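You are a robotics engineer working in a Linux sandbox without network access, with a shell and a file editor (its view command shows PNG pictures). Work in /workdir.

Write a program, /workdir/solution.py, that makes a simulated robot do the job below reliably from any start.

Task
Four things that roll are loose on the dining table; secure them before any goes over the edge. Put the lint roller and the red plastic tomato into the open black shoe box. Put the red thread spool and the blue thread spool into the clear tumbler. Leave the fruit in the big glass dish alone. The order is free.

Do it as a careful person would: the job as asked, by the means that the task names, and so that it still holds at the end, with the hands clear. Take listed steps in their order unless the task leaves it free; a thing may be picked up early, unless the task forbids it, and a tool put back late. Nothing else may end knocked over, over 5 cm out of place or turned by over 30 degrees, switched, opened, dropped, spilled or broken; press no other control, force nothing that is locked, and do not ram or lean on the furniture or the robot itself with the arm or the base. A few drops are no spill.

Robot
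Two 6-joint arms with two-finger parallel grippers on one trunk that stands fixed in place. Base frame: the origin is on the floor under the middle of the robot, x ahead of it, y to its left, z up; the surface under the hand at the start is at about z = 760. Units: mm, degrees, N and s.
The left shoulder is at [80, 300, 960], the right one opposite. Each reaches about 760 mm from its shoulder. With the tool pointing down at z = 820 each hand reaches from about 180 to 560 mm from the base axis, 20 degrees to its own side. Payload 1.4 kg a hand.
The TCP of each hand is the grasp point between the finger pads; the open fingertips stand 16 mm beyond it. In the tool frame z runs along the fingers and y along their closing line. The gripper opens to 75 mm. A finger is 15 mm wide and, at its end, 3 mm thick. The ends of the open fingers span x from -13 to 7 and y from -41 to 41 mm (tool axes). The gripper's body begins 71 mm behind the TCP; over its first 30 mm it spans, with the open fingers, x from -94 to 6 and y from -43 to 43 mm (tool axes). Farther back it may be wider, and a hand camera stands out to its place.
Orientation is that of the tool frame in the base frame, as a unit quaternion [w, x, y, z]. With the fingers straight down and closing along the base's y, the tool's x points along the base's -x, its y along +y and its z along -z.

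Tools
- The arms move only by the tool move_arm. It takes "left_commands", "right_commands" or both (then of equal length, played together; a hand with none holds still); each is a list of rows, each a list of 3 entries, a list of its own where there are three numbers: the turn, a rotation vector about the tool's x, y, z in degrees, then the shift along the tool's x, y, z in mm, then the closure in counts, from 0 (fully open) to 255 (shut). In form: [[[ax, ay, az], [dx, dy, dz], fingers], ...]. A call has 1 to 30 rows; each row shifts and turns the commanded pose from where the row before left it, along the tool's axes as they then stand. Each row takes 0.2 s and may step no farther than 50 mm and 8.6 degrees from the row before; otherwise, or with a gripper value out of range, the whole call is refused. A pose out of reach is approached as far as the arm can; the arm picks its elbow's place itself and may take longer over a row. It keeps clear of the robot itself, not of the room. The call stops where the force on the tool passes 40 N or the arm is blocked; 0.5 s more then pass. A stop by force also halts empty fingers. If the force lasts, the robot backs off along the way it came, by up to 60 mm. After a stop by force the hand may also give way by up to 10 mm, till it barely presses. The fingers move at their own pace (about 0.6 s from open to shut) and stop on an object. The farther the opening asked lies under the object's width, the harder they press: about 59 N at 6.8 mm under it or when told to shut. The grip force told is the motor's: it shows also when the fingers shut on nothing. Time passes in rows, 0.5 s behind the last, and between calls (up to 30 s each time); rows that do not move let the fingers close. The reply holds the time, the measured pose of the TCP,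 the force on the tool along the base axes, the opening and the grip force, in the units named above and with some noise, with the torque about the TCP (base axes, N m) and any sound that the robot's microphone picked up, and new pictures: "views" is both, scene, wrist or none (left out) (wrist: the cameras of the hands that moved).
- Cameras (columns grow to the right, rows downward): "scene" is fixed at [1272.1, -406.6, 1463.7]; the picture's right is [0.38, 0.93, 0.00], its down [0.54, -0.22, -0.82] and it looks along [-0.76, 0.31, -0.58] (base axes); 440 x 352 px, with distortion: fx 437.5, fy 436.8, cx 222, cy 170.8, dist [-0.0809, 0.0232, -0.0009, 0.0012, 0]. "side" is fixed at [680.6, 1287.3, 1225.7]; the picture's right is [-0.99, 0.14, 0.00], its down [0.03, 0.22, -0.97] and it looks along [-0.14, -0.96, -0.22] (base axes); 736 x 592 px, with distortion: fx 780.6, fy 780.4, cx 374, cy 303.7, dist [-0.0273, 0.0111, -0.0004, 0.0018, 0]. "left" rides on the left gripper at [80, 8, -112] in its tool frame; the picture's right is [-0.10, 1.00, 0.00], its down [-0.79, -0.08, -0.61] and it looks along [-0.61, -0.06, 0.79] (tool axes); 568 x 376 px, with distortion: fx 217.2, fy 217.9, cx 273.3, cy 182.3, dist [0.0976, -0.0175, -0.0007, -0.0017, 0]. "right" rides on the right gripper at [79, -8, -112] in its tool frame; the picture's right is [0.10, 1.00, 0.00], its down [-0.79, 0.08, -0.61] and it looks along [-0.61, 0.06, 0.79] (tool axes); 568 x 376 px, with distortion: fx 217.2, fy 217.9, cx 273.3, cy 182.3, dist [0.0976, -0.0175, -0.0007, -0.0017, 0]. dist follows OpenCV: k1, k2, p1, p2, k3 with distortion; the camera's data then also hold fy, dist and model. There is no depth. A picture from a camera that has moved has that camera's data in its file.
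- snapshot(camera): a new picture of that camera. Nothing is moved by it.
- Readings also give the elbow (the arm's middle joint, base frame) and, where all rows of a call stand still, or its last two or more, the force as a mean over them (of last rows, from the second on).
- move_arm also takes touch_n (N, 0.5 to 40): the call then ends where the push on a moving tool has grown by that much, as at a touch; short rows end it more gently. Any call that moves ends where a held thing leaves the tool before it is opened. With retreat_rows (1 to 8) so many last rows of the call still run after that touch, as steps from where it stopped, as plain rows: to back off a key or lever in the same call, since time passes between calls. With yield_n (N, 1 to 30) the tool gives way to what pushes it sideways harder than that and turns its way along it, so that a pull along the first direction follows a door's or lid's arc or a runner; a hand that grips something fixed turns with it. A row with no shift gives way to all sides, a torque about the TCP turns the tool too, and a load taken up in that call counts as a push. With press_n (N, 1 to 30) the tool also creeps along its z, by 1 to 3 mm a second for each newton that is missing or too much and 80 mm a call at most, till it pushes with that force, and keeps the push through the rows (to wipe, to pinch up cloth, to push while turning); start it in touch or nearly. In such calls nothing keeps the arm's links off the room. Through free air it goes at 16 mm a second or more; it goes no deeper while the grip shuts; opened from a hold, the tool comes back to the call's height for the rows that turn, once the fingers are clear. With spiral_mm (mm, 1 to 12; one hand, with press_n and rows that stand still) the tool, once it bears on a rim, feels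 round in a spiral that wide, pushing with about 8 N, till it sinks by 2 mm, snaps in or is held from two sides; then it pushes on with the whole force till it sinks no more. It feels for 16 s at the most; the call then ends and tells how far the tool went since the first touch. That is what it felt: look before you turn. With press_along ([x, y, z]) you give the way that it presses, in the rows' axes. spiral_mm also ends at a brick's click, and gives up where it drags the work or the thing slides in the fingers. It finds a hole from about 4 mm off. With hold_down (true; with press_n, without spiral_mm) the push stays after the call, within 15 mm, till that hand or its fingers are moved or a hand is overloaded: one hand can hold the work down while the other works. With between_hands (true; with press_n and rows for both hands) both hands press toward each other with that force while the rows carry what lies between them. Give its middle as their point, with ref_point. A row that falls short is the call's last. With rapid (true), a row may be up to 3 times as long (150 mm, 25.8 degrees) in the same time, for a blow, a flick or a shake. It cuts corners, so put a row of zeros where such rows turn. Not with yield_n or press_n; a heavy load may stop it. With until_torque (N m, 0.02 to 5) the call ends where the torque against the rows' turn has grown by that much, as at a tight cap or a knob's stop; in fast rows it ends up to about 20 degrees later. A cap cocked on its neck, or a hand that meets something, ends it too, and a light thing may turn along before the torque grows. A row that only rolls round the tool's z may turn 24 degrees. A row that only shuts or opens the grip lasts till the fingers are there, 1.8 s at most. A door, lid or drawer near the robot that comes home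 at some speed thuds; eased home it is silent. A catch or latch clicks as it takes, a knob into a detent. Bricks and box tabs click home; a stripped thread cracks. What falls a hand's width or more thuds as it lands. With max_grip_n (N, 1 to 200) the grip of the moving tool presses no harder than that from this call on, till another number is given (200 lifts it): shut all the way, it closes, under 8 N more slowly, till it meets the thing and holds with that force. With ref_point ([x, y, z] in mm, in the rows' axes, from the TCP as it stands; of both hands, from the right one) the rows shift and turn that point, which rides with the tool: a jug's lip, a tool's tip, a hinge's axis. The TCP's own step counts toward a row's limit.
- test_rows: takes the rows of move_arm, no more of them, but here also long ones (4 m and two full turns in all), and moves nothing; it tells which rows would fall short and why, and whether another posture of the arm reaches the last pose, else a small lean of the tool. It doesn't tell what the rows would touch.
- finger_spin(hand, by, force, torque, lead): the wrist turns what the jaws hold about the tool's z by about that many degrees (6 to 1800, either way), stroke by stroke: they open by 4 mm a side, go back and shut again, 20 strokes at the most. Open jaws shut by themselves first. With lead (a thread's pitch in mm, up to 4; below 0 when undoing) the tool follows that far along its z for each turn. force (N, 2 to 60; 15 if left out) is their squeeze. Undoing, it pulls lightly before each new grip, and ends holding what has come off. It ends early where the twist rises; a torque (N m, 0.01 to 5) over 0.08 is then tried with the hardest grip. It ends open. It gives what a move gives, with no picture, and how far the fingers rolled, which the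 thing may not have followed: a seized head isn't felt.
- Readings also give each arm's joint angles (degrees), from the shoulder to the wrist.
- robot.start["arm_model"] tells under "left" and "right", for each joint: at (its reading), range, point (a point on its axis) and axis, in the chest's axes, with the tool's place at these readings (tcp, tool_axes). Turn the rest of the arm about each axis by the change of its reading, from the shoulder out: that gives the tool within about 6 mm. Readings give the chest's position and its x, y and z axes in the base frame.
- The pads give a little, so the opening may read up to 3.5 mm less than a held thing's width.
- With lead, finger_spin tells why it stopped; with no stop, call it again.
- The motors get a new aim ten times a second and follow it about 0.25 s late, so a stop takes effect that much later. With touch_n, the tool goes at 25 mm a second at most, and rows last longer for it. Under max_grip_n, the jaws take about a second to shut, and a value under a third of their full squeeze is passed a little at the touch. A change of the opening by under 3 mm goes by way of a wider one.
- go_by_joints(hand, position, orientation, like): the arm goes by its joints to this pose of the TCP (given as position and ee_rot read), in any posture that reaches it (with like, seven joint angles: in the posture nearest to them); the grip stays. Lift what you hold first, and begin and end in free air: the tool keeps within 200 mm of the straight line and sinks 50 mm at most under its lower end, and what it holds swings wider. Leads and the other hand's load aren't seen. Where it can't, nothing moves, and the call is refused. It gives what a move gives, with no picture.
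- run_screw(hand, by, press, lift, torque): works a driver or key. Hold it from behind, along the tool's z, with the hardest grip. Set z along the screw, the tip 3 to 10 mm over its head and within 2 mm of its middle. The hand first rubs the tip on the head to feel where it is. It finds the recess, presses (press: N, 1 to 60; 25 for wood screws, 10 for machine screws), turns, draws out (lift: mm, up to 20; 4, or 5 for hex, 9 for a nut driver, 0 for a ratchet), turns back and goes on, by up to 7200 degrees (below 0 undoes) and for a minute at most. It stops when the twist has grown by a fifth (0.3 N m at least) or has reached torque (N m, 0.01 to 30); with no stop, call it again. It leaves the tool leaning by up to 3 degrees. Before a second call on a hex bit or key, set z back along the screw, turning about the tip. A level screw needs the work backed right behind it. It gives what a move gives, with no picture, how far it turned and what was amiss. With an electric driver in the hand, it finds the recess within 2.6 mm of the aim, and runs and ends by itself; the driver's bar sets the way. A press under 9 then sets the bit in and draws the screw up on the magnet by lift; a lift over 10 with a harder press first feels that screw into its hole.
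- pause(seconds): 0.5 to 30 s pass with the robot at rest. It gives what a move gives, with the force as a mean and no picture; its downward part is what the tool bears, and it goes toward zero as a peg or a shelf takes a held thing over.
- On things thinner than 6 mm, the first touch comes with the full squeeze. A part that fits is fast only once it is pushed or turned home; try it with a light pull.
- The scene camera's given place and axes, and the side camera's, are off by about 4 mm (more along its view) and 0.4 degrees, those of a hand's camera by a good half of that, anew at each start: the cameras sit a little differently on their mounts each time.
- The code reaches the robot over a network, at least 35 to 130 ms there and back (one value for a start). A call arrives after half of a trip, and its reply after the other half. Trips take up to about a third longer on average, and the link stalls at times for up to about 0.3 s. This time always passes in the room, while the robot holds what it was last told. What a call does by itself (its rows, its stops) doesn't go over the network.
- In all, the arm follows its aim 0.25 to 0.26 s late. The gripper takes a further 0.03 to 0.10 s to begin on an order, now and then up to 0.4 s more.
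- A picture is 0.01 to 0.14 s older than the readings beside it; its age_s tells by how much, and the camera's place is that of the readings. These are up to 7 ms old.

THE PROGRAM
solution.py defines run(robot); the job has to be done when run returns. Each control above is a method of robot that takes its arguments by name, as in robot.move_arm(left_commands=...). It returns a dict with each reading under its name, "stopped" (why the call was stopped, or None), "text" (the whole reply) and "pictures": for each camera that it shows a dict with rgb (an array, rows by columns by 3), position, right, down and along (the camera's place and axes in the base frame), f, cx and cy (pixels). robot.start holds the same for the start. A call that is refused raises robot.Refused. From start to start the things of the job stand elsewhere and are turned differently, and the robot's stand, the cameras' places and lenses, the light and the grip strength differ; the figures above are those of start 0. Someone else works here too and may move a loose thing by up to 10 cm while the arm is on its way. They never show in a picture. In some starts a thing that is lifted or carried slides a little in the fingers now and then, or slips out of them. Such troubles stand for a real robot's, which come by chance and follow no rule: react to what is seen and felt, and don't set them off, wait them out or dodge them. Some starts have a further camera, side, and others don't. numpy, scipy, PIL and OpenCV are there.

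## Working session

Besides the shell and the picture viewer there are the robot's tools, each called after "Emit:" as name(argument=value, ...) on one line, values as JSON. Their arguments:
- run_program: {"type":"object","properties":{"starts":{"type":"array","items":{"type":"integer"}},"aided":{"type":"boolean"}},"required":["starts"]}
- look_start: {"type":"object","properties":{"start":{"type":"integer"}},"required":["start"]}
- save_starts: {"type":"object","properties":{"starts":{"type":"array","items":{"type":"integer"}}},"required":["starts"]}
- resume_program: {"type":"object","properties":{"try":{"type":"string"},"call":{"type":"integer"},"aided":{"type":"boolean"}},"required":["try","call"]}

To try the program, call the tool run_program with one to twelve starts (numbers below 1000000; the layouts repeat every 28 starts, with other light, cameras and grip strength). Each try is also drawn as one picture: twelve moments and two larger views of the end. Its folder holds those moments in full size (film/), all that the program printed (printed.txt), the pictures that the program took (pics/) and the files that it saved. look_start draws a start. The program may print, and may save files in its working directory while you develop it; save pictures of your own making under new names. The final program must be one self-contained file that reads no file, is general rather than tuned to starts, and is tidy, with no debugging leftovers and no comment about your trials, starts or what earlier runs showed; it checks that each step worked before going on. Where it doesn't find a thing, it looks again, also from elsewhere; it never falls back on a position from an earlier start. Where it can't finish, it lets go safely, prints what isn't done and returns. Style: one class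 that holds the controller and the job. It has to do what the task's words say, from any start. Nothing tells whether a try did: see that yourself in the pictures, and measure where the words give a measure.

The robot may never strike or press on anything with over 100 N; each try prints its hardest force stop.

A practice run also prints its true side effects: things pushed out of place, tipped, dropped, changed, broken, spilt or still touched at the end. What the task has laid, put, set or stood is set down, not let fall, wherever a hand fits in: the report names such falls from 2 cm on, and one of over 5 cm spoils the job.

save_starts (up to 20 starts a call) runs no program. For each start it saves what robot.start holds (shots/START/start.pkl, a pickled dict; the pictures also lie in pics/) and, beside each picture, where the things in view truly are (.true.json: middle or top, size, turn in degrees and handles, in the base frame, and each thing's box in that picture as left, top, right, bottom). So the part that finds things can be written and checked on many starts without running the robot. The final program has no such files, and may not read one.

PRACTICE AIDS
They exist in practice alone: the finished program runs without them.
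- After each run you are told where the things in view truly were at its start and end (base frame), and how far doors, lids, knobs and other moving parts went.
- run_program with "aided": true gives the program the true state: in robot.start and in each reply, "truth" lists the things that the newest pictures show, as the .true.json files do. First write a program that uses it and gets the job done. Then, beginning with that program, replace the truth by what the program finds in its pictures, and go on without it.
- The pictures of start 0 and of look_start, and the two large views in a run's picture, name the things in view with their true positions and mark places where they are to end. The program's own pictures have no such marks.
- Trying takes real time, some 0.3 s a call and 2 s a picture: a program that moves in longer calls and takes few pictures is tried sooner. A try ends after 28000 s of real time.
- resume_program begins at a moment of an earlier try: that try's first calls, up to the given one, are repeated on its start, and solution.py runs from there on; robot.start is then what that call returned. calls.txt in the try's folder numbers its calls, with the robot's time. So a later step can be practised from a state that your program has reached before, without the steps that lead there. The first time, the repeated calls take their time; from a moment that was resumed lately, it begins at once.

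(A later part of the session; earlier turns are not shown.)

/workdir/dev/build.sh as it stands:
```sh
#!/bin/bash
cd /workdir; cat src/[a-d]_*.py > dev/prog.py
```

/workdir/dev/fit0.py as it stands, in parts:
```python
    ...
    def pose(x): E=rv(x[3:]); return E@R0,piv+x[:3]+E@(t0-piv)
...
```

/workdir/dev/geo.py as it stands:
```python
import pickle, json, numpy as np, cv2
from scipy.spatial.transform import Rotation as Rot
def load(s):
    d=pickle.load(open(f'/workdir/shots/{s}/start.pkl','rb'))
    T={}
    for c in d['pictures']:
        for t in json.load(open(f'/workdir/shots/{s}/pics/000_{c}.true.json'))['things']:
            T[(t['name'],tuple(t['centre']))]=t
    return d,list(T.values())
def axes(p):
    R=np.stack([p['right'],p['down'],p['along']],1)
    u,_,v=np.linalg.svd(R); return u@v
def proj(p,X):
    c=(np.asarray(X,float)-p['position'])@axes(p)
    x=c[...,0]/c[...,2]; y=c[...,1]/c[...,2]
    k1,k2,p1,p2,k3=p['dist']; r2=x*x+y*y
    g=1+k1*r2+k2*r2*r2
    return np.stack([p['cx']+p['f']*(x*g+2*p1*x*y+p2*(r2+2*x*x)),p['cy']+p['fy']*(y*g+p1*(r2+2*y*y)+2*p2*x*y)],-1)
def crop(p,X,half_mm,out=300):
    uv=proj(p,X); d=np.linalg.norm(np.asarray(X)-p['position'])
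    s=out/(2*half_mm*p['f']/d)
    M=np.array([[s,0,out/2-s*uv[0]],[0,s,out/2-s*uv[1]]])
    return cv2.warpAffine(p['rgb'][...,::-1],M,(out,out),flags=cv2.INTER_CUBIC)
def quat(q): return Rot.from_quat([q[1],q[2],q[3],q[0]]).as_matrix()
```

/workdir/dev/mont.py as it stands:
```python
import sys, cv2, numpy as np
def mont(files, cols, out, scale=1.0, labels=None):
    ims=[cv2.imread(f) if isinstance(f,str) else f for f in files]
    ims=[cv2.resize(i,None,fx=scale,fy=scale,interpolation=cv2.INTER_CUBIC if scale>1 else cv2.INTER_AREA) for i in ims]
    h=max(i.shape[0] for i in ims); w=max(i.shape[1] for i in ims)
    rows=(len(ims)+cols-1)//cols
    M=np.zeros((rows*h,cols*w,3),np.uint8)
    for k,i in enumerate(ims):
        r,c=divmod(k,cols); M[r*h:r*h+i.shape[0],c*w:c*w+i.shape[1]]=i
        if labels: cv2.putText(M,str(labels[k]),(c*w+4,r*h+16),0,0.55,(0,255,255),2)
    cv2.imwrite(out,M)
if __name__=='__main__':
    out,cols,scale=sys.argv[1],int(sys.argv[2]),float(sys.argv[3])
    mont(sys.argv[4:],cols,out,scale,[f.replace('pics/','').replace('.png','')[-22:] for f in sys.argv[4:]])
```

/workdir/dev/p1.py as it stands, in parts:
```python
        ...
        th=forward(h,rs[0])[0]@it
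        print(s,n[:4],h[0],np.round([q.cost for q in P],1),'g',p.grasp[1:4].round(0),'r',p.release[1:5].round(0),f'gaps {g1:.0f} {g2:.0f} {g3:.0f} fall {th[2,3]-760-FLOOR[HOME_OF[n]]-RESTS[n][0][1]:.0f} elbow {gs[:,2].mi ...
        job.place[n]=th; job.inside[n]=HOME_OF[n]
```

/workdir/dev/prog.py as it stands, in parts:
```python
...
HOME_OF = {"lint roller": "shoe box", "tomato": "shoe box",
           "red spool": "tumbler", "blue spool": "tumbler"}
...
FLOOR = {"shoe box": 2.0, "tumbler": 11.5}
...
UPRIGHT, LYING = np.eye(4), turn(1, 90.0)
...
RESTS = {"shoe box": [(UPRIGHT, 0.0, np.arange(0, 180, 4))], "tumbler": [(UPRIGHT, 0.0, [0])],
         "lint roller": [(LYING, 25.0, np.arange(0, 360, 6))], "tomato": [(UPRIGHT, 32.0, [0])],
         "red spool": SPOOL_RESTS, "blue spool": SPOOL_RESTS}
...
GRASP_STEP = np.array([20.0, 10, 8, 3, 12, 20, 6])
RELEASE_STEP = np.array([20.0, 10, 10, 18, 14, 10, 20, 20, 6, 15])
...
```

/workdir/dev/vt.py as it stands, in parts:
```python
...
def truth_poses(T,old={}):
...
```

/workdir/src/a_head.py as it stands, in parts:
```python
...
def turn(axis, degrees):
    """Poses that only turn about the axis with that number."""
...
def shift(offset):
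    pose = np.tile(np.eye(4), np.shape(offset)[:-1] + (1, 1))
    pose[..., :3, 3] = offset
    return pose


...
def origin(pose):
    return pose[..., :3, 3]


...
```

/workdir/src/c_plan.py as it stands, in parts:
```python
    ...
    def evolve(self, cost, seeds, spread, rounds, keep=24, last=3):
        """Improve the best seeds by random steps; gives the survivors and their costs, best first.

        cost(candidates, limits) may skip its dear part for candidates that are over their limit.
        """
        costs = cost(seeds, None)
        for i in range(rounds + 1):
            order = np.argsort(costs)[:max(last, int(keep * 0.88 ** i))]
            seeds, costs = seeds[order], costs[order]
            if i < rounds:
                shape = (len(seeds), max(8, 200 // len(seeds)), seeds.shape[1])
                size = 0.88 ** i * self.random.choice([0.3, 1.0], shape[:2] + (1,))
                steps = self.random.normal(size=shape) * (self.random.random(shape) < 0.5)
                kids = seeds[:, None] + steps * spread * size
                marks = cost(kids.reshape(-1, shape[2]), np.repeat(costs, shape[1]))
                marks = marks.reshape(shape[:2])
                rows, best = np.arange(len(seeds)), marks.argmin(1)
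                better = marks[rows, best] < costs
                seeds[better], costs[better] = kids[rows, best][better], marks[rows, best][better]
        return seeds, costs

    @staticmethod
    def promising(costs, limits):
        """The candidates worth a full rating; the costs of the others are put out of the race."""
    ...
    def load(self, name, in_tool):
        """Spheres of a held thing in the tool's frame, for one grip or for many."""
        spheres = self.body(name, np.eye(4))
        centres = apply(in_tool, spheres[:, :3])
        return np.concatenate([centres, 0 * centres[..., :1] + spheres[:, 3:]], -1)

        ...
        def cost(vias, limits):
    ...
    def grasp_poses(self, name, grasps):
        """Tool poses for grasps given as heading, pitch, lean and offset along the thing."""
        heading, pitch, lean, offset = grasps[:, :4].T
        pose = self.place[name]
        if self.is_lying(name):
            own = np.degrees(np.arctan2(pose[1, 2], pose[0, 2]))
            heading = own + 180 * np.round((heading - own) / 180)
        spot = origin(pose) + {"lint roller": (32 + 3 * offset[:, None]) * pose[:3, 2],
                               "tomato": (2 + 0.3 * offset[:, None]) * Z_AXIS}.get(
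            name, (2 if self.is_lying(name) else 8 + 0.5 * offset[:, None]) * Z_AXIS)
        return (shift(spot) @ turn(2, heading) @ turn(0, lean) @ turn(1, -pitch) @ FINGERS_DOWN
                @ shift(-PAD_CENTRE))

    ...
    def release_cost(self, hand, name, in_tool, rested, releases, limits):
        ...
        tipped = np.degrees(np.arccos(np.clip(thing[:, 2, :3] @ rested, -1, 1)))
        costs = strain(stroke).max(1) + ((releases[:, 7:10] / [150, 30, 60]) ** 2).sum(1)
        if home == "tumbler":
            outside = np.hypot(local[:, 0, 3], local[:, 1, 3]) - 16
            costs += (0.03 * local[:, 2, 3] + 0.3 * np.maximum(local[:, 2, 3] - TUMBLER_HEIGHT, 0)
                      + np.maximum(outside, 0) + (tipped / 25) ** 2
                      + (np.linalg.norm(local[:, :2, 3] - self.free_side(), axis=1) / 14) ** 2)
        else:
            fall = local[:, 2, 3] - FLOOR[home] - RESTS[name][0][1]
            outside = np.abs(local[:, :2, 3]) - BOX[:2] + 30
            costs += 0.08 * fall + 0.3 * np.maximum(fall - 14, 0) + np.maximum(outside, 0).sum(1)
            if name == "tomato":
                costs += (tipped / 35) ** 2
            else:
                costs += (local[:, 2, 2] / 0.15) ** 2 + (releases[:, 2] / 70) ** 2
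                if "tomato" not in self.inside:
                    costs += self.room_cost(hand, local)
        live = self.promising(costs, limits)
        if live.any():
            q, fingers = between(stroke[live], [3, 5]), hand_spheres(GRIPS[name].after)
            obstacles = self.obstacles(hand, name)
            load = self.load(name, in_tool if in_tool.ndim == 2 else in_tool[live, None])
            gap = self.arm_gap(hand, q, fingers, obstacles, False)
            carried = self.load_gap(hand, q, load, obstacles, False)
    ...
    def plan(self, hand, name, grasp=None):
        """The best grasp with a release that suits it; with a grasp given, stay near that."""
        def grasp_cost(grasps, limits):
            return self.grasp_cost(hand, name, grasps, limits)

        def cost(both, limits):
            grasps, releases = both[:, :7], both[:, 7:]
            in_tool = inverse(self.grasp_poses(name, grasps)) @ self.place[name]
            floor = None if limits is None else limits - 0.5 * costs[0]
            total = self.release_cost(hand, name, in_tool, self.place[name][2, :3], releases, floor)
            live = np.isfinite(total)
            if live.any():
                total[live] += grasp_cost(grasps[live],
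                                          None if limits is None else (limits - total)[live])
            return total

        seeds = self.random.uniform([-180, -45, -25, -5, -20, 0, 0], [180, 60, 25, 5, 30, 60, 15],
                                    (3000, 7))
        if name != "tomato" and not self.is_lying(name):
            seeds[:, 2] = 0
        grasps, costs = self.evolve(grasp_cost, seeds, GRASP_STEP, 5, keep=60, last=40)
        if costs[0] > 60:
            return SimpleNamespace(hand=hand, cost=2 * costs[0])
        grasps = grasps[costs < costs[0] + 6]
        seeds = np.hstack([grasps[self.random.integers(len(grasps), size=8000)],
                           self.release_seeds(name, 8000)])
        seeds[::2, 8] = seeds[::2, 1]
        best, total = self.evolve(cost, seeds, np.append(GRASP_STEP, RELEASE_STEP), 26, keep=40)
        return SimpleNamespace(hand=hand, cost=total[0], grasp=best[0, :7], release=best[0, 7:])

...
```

```bash
cd /workdir; python3 - <<'E'
p='src/c_plan.py'; s=open(p).read()
old=s[s.index('        costs = cost(seeds, None)\n'):s.index('    @staticmethod\n    def promising')]
new='''        costs, drift = cost(seeds, None), np.zeros_like(seeds)
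        for i in range(rounds):
            order = np.argsort(costs)[:int(keep * (last / keep) ** min(1.5 * i / rounds, 1))]
            seeds, costs, drift = seeds[order], costs[order], drift[order]
            shape = (len(seeds), max(10, 200 // len(seeds)), seeds.shape[1])
            size = np.exp(self.random.uniform(-1.5 - 2 * i / rounds, 0, shape[:2] + (1,)))
            steps = self.random.normal(size=shape) * (self.random.random(shape) < 0.5) * size
            steps = steps * spread + drift[:, None] * self.random.normal(0.2, 0.4, size.shape)
            kids = (seeds[:, None] + steps).reshape(-1, shape[2])
            marks = cost(kids, np.repeat(costs, shape[1])).reshape(shape[:2])
            rows, best = np.arange(len(seeds)), marks.argmin(1)
            step = steps[rows, best] * (marks[rows, best] < costs)[:, None]
            seeds, drift = seeds + step, 0.7 * drift + step
            costs = np.minimum(costs, marks[rows, best])
        order = np.argsort(costs)
        return seeds[order], costs[order]

'''
s=s.replace(old,new)
s=s.replace('''(32 + 3 * offset[:, None]) * pose[:3, 2]''','''(40 + 8 * offset[:, None]) * pose[:3, 2]''')
s=s.replace('''        heading, pitch, lean, offset = grasps[:, :4].T
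''','''        heading, pitch, lean = grasps[:, :3].T
        offset = np.clip(grasps[:, 3], -3, 6)
''')
s=s.replace("[-180, -45, -25, -5, -20, 0, 0], [180, 60, 25, 5, 30, 60, 15]","[-180, -45, -25, -3, -20, 0, 0], [180, 60, 25, 6, 30, 60, 15]")
s=s.replace("(local[:, 2, 2] / 0.15) ** 2","(local[:, 2, 2] / 0.3) ** 2")
s=s.replace("np.append(GRASP_STEP, RELEASE_STEP), 26, keep=40)","np.append(GRASP_STEP, RELEASE_STEP), 70, keep=60)")
s=s.replace('''            fall = local[:, 2, 3] - FLOOR[home] - RESTS[name][0][1]
''','''            fall = local[:, 2, 3] - FLOOR[home] - RESTS[name][0][1]
            if name == "lint roller":
                fall += np.maximum(40 * local[:, 2, 2], 0)
''')
open(p,'w').write(s)
p='dev/p1.py'; s=open(p).read()
s=s.replace("job.place[n]=th; job.inside[n]=HOME_OF[n]","""th=th.copy(); th[2,3]=760+FLOOR[HOME_OF[n]]+RESTS[n][0][1]
        if n=='lint roller': th=shift(origin(th))@turn(2,np.degrees(np.arctan2(th[1,2],th[0,2])))@LYING
        if 'spool' in n: th=shift(origin(th))
        job.place[n]=th; job.inside[n]=HOME_OF[n]""")
s=s.replace("elbow {gs[:,2].min():.0f} {rs[:,2].min():.0f} roll","tilt {np.degrees(np.arcsin(th[2,2])):.0f} elb {rs[:,2].min():.0f} roll")
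open(p,'w').write(s)
E
dev/build.sh; cd dev; export OMP_NUM_THREADS=1; (python3 p1.py "range(0,14)" "lint roller,tomato" > o1.txt & python3 p1.py "range(14,28)" "lint roller,tomato" > o2.txt; wait); cat o1.txt o2.txt
```

```text
0 lint l [13.3 25.4] g [-7.  4.  3.] r [ 11. -37. -11.   3.] gaps 23 6 7 fall 21 tilt 15 elb 37 roll 57 -101 t6
0 toma l [4.2] g [11. -9.  0.] r [31.  0. 82. 13.] gaps 30 14 19 fall 6 tilt 68 elb 43 roll -39 12 t3
1 lint l [1.6 5.9] g [-5.  3. -0.] r [ -5.  34. -21.  16.] gaps 24 16 21 fall 10 tilt 0 elb 40 roll 34 106 t5
1 toma l [5.3] g [  4. -10.   1.] r [ 28.   6.  66. -28.] gaps 30 12 15 fall 5 tilt 62 elb 42 roll 110 39 t3
2 lint r [18.1 15.7] g [ 1. -4.  2.] r [25. 48. 43. 19.] gaps 20 7 15 fall 23 tilt 16 elb 37 roll -89 74 t5
2 toma l [17.3] g [10. 24.  3.] r [ 49.  39.  82. -25.] gaps 14 6 8 fall 33 tilt 54 elb 37 roll 77 63 t3
3 lint l [24.1 41.3] g [16. -3. -3.] r [ 47. -38. -65. -19.] gaps 18 7 6 fall 39 tilt 24 elb 37 roll 41 -55 t6
3 toma l [19.2] g [49.  3.  0.] r [ 48. -19. -93.  -8.] gaps 35 7 7 fall 45 tilt 68 elb 39 roll 92 -18 t3
4 lint l [ 1.9 25.6] g [-24.   5.  -2.] r [-24.  30.  13.  -2.] gaps 23 21 20 fall 10 tilt 0 elb 44 roll 52 111 t6
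4 toma l [4.6] g [21. -1.  1.] r [ 26.  -8. -79.  10.] gaps 38 14 18 fall 8 tilt 82 elb 45 roll 99 -48 t3
5 lint l [ 3.  28.9] g [38. -1.  4.] r [ 31. -13. -13. -26.] gaps 19 11 23 fall 6 tilt 6 elb 41 roll 53 -21 t6
5 toma l [7.4] g [18. 12.  1.] r [12. 42. -3. 30.] gaps 25 11 8 fall 14 tilt 60 elb 41 roll 62 87 t3
6 lint l [4.8 7.7] g [11. -3.  0.] r [ 16. -30.  41.   9.] gaps 16 7 12 fall 13 tilt -5 elb 41 roll -111 -57 t5
6 toma l [6.8] g [16. 14. -2.] r [ 20.  27.  38. -50.] gaps 21 7 8 fall 12 tilt 76 elb 39 roll -10 68 t3
7 lint r [23.1 11.4] g [-9.  3.  2.] r [ 14. -46. -44.  16.] gaps 19 7 14 fall 17 tilt 16 elb 36 roll 108 -91 t6
7 toma l [7.2] g [ 29. -13.  -2.] r [ 44. -13.  73.  33.] gaps 20 8 14 fall 14 tilt 75 elb 43 roll -55 -12 t3
8 lint l [ 3.  19.2] g [26. -1.  1.] r [ 23. -27.  28.   6.] gaps 20 9 21 fall 11 tilt 2 elb 43 roll 21 -51 t6
8 toma l [6.3] g [-3. 16. -1.] r [ 13.  35.  23. -51.] gaps 23 12 8 fall 11 tilt 67 elb 41 roll 45 74 t3
9 lint r [3.7 3. ] g [  2. -13.  -2.] r [  1. -20.  -0.  -1.] gaps 8 16 24 fall 6 tilt -2 elb 41 roll -32 -109 t6
9 toma l [4.9] g [-26.  -9.  -0.] r [-8. -8. 58. 46.] gaps 36 21 12 fall 5 tilt 72 elb 44 roll 112 -105 t3
10 lint r [63.5 26.7] g [12.  7. -1.] r [ 46.  34. -70.  10.] gaps 14 7 6 fall 35 tilt 28 elb 38 roll 102 42 t6
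10 toma l [26.4] g [ 30. -14.   3.] r [ 61.  22. -45.  35.] gaps 22 6 18 fall 60 tilt 44 elb 37 roll -9 25 t3
11 lint l [18.8 54.1] g [-1.  1. -3.] r [32. 45. 27.  5.] gaps 22 7 11 fall 42 tilt -23 elb 36 roll -105 54 t6
11 toma l [10.9] g [48. -2. -0.] r [54. -3. 83. -3.] gaps 35 7 10 fall 23 tilt 85 elb 41 roll 16 10 t3
12 lint l [2.1 2.6] g [-8.  0. -2.] r [ -8. -38.  14. -32.] gaps 28 16 22 fall 12 tilt -0 elb 39 roll -105 -96 t5
12 toma l [5.] g [30.  1.  1.] r [33. -4. 34. 25.] gaps 38 11 13 fall 14 tilt 84 elb 40 roll -40 -0 t3
13 lint l [2.5 5.8] g [20. -0.  1.] r [ 17. -26.  32.   8.] gaps 22 13 20 fall 12 tilt 3 elb 41 roll -108 -60 t5
13 toma l [6.5] g [-0.  4.  1.] r [ 12.  26.  36. -50.] gaps 39 10 9 fall 5 tilt 65 elb 40 roll -101 70 t3
14 lint l [ 4.6 37.8] g [ 3.  3. -3.] r [ -6. -42.  34. -14.] gaps 22 7 14 fall 13 tilt -7 elb 39 roll 8 -109 t6
14 toma l [5.6] g [33. -0.  1.] r [ 34. -10. -64. -25.] gaps 38 9 8 fall 11 tilt 80 elb 41 roll -58 -47 t3
15 lint l [10.8 18.5] g [33.  3.  1.] r [ 36. -27.  22.  -4.] gaps 7 7 16 fall 25 tilt -3 elb 36 roll 38 -39 t5
15 toma l [13.5] g [-18.  21.  -1.] r [ 18.  49.   8. -52.] gaps 19 7 7 fall 22 tilt 50 elb 36 roll 55 78 t3
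16 lint l [ 7.3 34.2] g [30.  0.  0.] r [ 29. -34.  29.   8.] gaps 20 7 19 fall 22 tilt 1 elb 38 roll -95 -61 t5
16 toma l [10.] g [15. 16.  1.] r [ 30.  36.  28. -44.] gaps 21 6 7 fall 20 tilt 66 elb 41 roll -54 55 t3
17 lint r [29.5 12.5] g [46. -0. -5.] r [ 62. -23.  -5.  11.] gaps 21 7 30 fall 17 tilt 15 elb 36 roll -53 -31 t6
17 toma l [30.6] g [26. -3. -1.] r [ 41.  37.  13. -46.] gaps 34 -2 11 fall 19 tilt 48 elb 48 roll -58 60 t3
18 lint l [19.1 33.4] g [ 7. -9. -3.] r [ 37. -35. -48.  -5.] gaps 9 7 12 fall 39 tilt -24 elb 38 roll -111 -44 t6
18 toma l [20.4] g [24. -1.  3.] r [ 58.  30. -59.  39.] gaps 40 7 7 fall 43 tilt 45 elb 42 roll 102 14 t3
19 lint l [13.1 62. ] g [26.  7. -0.] r [ 35. -34.  36.  26.] gaps 11 7 11 fall 31 tilt -8 elb 38 roll 109 -46 t6
19 toma l [8.8] g [ 7. 16.  0.] r [ 22.  41.  30. -51.] gaps 21 7 8 fall 14 tilt 62 elb 36 roll 102 69 t3
20 lint l [20.7 29. ] g [21.  2. -3.] r [ 40. -30.  61.  14.] gaps 19 7 7 fall 41 tilt 16 elb 46 roll 28 -51 t6
20 toma l [34.] g [1. 5. 4.] r [  4. -26. 104. -42.] gaps 39 -5 7 fall 8 tilt 59 elb 50 roll 100 -104 t3
21 lint l [1.8 2.6] g [34. -0. -1.] r [ 35.  28. -14.  12.] gaps 20 19 23 fall 11 tilt 1 elb 43 roll 44 74 t6
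21 toma l [5.5] g [ 20. -13.   1.] r [ 31. -10.  80. -23.] gaps 23 15 8 fall 8 tilt 79 elb 41 roll 98 -4 t3
22 lint l [ 7.3 11.1] g [13.  1. -1.] r [ 19. -33. -46. -17.] gaps 21 5 8 fall 16 tilt -4 elb 36 roll -112 -65 t5
22 toma l [6.9] g [11. 15. -0.] r [ 20.  32. -31.  49.] gaps 22 7 9 fall 11 tilt 71 elb 39 roll 99 60 t3
23 lint l [ 4.  50.7] g [49.  4. -3.] r [56. 26. 14. 11.] gaps 15 13 27 fall 6 tilt 6 elb 39 roll 79 32 t7
23 toma l [4.3] g [33. -8.  0.] r [ 35.  -3. -79. -17.] gaps 28 12 17 fall 9 tilt 84 elb 43 roll -31 -3 t3
24 lint l [3.4 9.6] g [-18.   8.  -2.] r [-10. -33.  32.  -2.] gaps 18 10 15 fall 3 tilt 6 elb 42 roll 44 -112 t6
24 toma l [4.6] g [23.  2.  1.] r [ 28.   1. -79.  -1.] gaps 38 17 13 fall 9 tilt 85 elb 42 roll 49 15 t3
25 lint r [18.9  4.6] g [37.  0.  3.] r [ 32.  27. -23.  24.] gaps 20 7 20 fall 9 tilt 4 elb 40 roll -56 64 t5
25 toma l [8.2] g [ -7. -16.  -1.] r [ 17. -41. -25. -50.] gaps 24 10 9 fall 14 tilt 58 elb 41 roll -72 -89 t3
26 lint l [3.7 5.1] g [35. -0.  2.] r [ 30. -26. -24. -28.] gaps 20 7 19 fall 11 tilt 4 elb 41 roll 62 -42 t5
26 toma l [6.5] g [7. 8. 0.] r [ 27.  33. -25.  37.] gaps 32 10 13 fall 14 tilt 58 elb 41 roll -53 70 t3
27 lint l [ 1.6 33.6] g [-14.  -1.  -1.] r [-13. -34.  26.  10.] gaps 27 16 22 fall 9 tilt 1 elb 41 roll -100 -104 t6
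27 toma l [4.8] g [ -4. -14.  -0.] r [ 13. -26. -28. -41.] gaps 26 17 11 fall 5 tilt 70 elb 40 roll 94 -54 t3
```

```bash
cd /workdir/dev; export OMP_NUM_THREADS=1; sed -i 's/if "tomato" not in self.inside:/if "tomato" not in self.inside:/' ../src/c_plan.py; (python3 p1.py "[0,2,3,7,10,11]" "tomato,lint roller" > o1.txt & python3 p1.py "[15,16,17,18,19,20]" "tomato,lint roller" > o2.txt; wait); cat o1.txt o2.txt; python3 - <<'E'
from vt import *
for s in (0,2,3,7,10,11,15,16,17,18,19,20):
    d,T=load(s); tp=truth_poses(T); b=tp['shoe box']; print(s,origin(b)[:2],round(np.degrees(np.arctan2(b[1,0],b[0,0]))),'tom',origin(tp['tomato'])[:2].round())
E
```

```text
0 toma l [3.] g [34. -0.  0.] r [29.  7. 85.  2.] gaps 38 15 23 fall 5 tilt 81 elb 42 roll 26 15 t3
0 lint l [18.1 29.4] g [-8.  4.  3.] r [ 36. -54. -50.  19.] gaps 23 7 15 fall 28 tilt 24 elb 40 roll 57 -104 t6
2 toma l [10.8] g [41. -2. -0.] r [55. -5. 67.  2.] gaps 36 7 17 fall 25 tilt 76 elb 37 roll -17 -16 t3
2 lint r [21.7 15.6] g [ 4. -6. -2.] r [28. 44. -1. 13.] gaps 17 6 7 fall 26 tilt 17 elb 38 roll -94 65 t5
3 toma l [10.5] g [43.  7.  1.] r [ 49. -27. -70. -15.] gaps 30 7 18 fall 24 tilt 56 elb 36 roll 86 -35 t3
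3 lint l [31.6 39.6] g [4. 7. 3.] r [ 56.  44. -25.  14.] gaps 16 6 7 fall 49 tilt 35 elb 36 roll 35 70 t6
7 toma l [5.4] g [24. -1.  1.] r [43. -1. 73. 13.] gaps 38 7 27 fall 8 tilt 71 elb 41 roll -106 -6 t3
7 lint r [32.8 22.9] g [-12.   1.   3.] r [ 36. -51. -62.  16.] gaps 27 7 10 fall 35 tilt 27 elb 38 roll 106 -69 t6
10 toma l [37.3] g [35. 15. -3.] r [  55.   32. -107.   39.] gaps 18 -3 12 fall 33 tilt 64 elb 38 roll 98 28 t3
10 lint r [63.4 32.2] g [-16.   4.   2.] r [ 29.  51. -12.   2.] gaps 11 6 7 fall 57 tilt 27 elb 37 roll 89 89 t6
11 toma l [5.9] g [36. 14.  2.] r [ 44.  22.  49. -14.] gaps 21 7 25 fall 14 tilt 79 elb 37 roll -47 27 t3
11 lint l [25.1 58.3] g [-18.  -4.  -3.] r [ 42.  51. -29.  -8.] gaps 24 7 10 fall 56 tilt -33 elb 36 roll -101 52 t7
15 toma l [5.7] g [ 38. -10.   1.] r [46. -5. 70. -4.] gaps 26 6 32 fall 11 tilt 81 elb 43 roll 90 -14 t3
15 lint r [26.8 26.5] g [-23.   6.  -3.] r [ 38. -58. -16.  13.] gaps 21 6 12 fall 63 tilt -27 elb 37 roll 99 -74 t6
16 toma l [4.6] g [48. -6.  0.] r [ 39. -21.  79.  15.] gaps 30 7 21 fall 9 tilt 73 elb 41 roll -87 -37 t3
16 lint l [18.3 42.6] g [-10.   5.   5.] r [ 31.  54. -52. -25.] gaps 22 6 12 fall 27 tilt 23 elb 39 roll 78 89 t6
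17 toma l [21.3] g [ 16. -13.   1.] r [ 66.  -0. -50.   6.] gaps 24 5 26 fall 31 tilt 39 elb 37 roll -86 -2 t3
17 lint r [31.3 15. ] g [ 8. -1. -3.] r [30. 36. 29. -9.] gaps 23 7 8 fall 25 tilt 18 elb 37 roll -51 76 t5
18 toma l [5.9] g [40. -2.  0.] r [ 48.  -5. -68.  14.] gaps 36 7 23 fall 14 tilt 82 elb 41 roll -56 -9 t3
18 lint r [35.8 31.9] g [49. -5.  6.] r [ -2.  47.  -9. -43.] gaps 14 7 13 fall 51 tilt 33 elb 37 roll -53 90 t6
19 toma l [5.9] g [27. -5.  0.] r [ 45. -10.  69. -12.] gaps 33 7 30 fall 13 tilt 71 elb 41 roll 55 -25 t3
19 lint l [28.9 61.2] g [24.  7. -0.] r [ 42. -34.  39.  40.] gaps 12 9 7 fall 71 tilt -14 elb 41 roll 109 -38 t6
20 toma l [5.4] g [28.  1.  0.] r [ 40. -12.  76.  20.] gaps 21 9 22 fall 9 tilt 72 elb 40 roll -90 -20 t3
20 lint l [25.2 31.8] g [33. -0. -3.] r [ 23. -40.  51.   4.] gaps 20 8 7 fall 65 tilt -8 elb 39 roll 28 -70 t6
0 [702.  62.] 146 tom [504. 344.]
2 [710. -17.] 88 tom [498. 347.]
3 [771.  29.] 3 tom [457. 380.]
7 [708. -31.] 158 tom [522. 309.]
10 [767. -37.] 18 tom [548. 303.]
11 [755. 141.] -126 tom [429. 360.]
15 [729.  -1.] 171 tom [411. 234.]
16 [755.  97.] -167 tom [483. 474.]
17 [712. -31.] -110 tom [619. 253.]
18 [757.  41.] -11 tom [515. 356.]
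19 [760.  75.] -179 tom [483. 377.]
20 [742.  64.] 175 tom [553. 333.]
```

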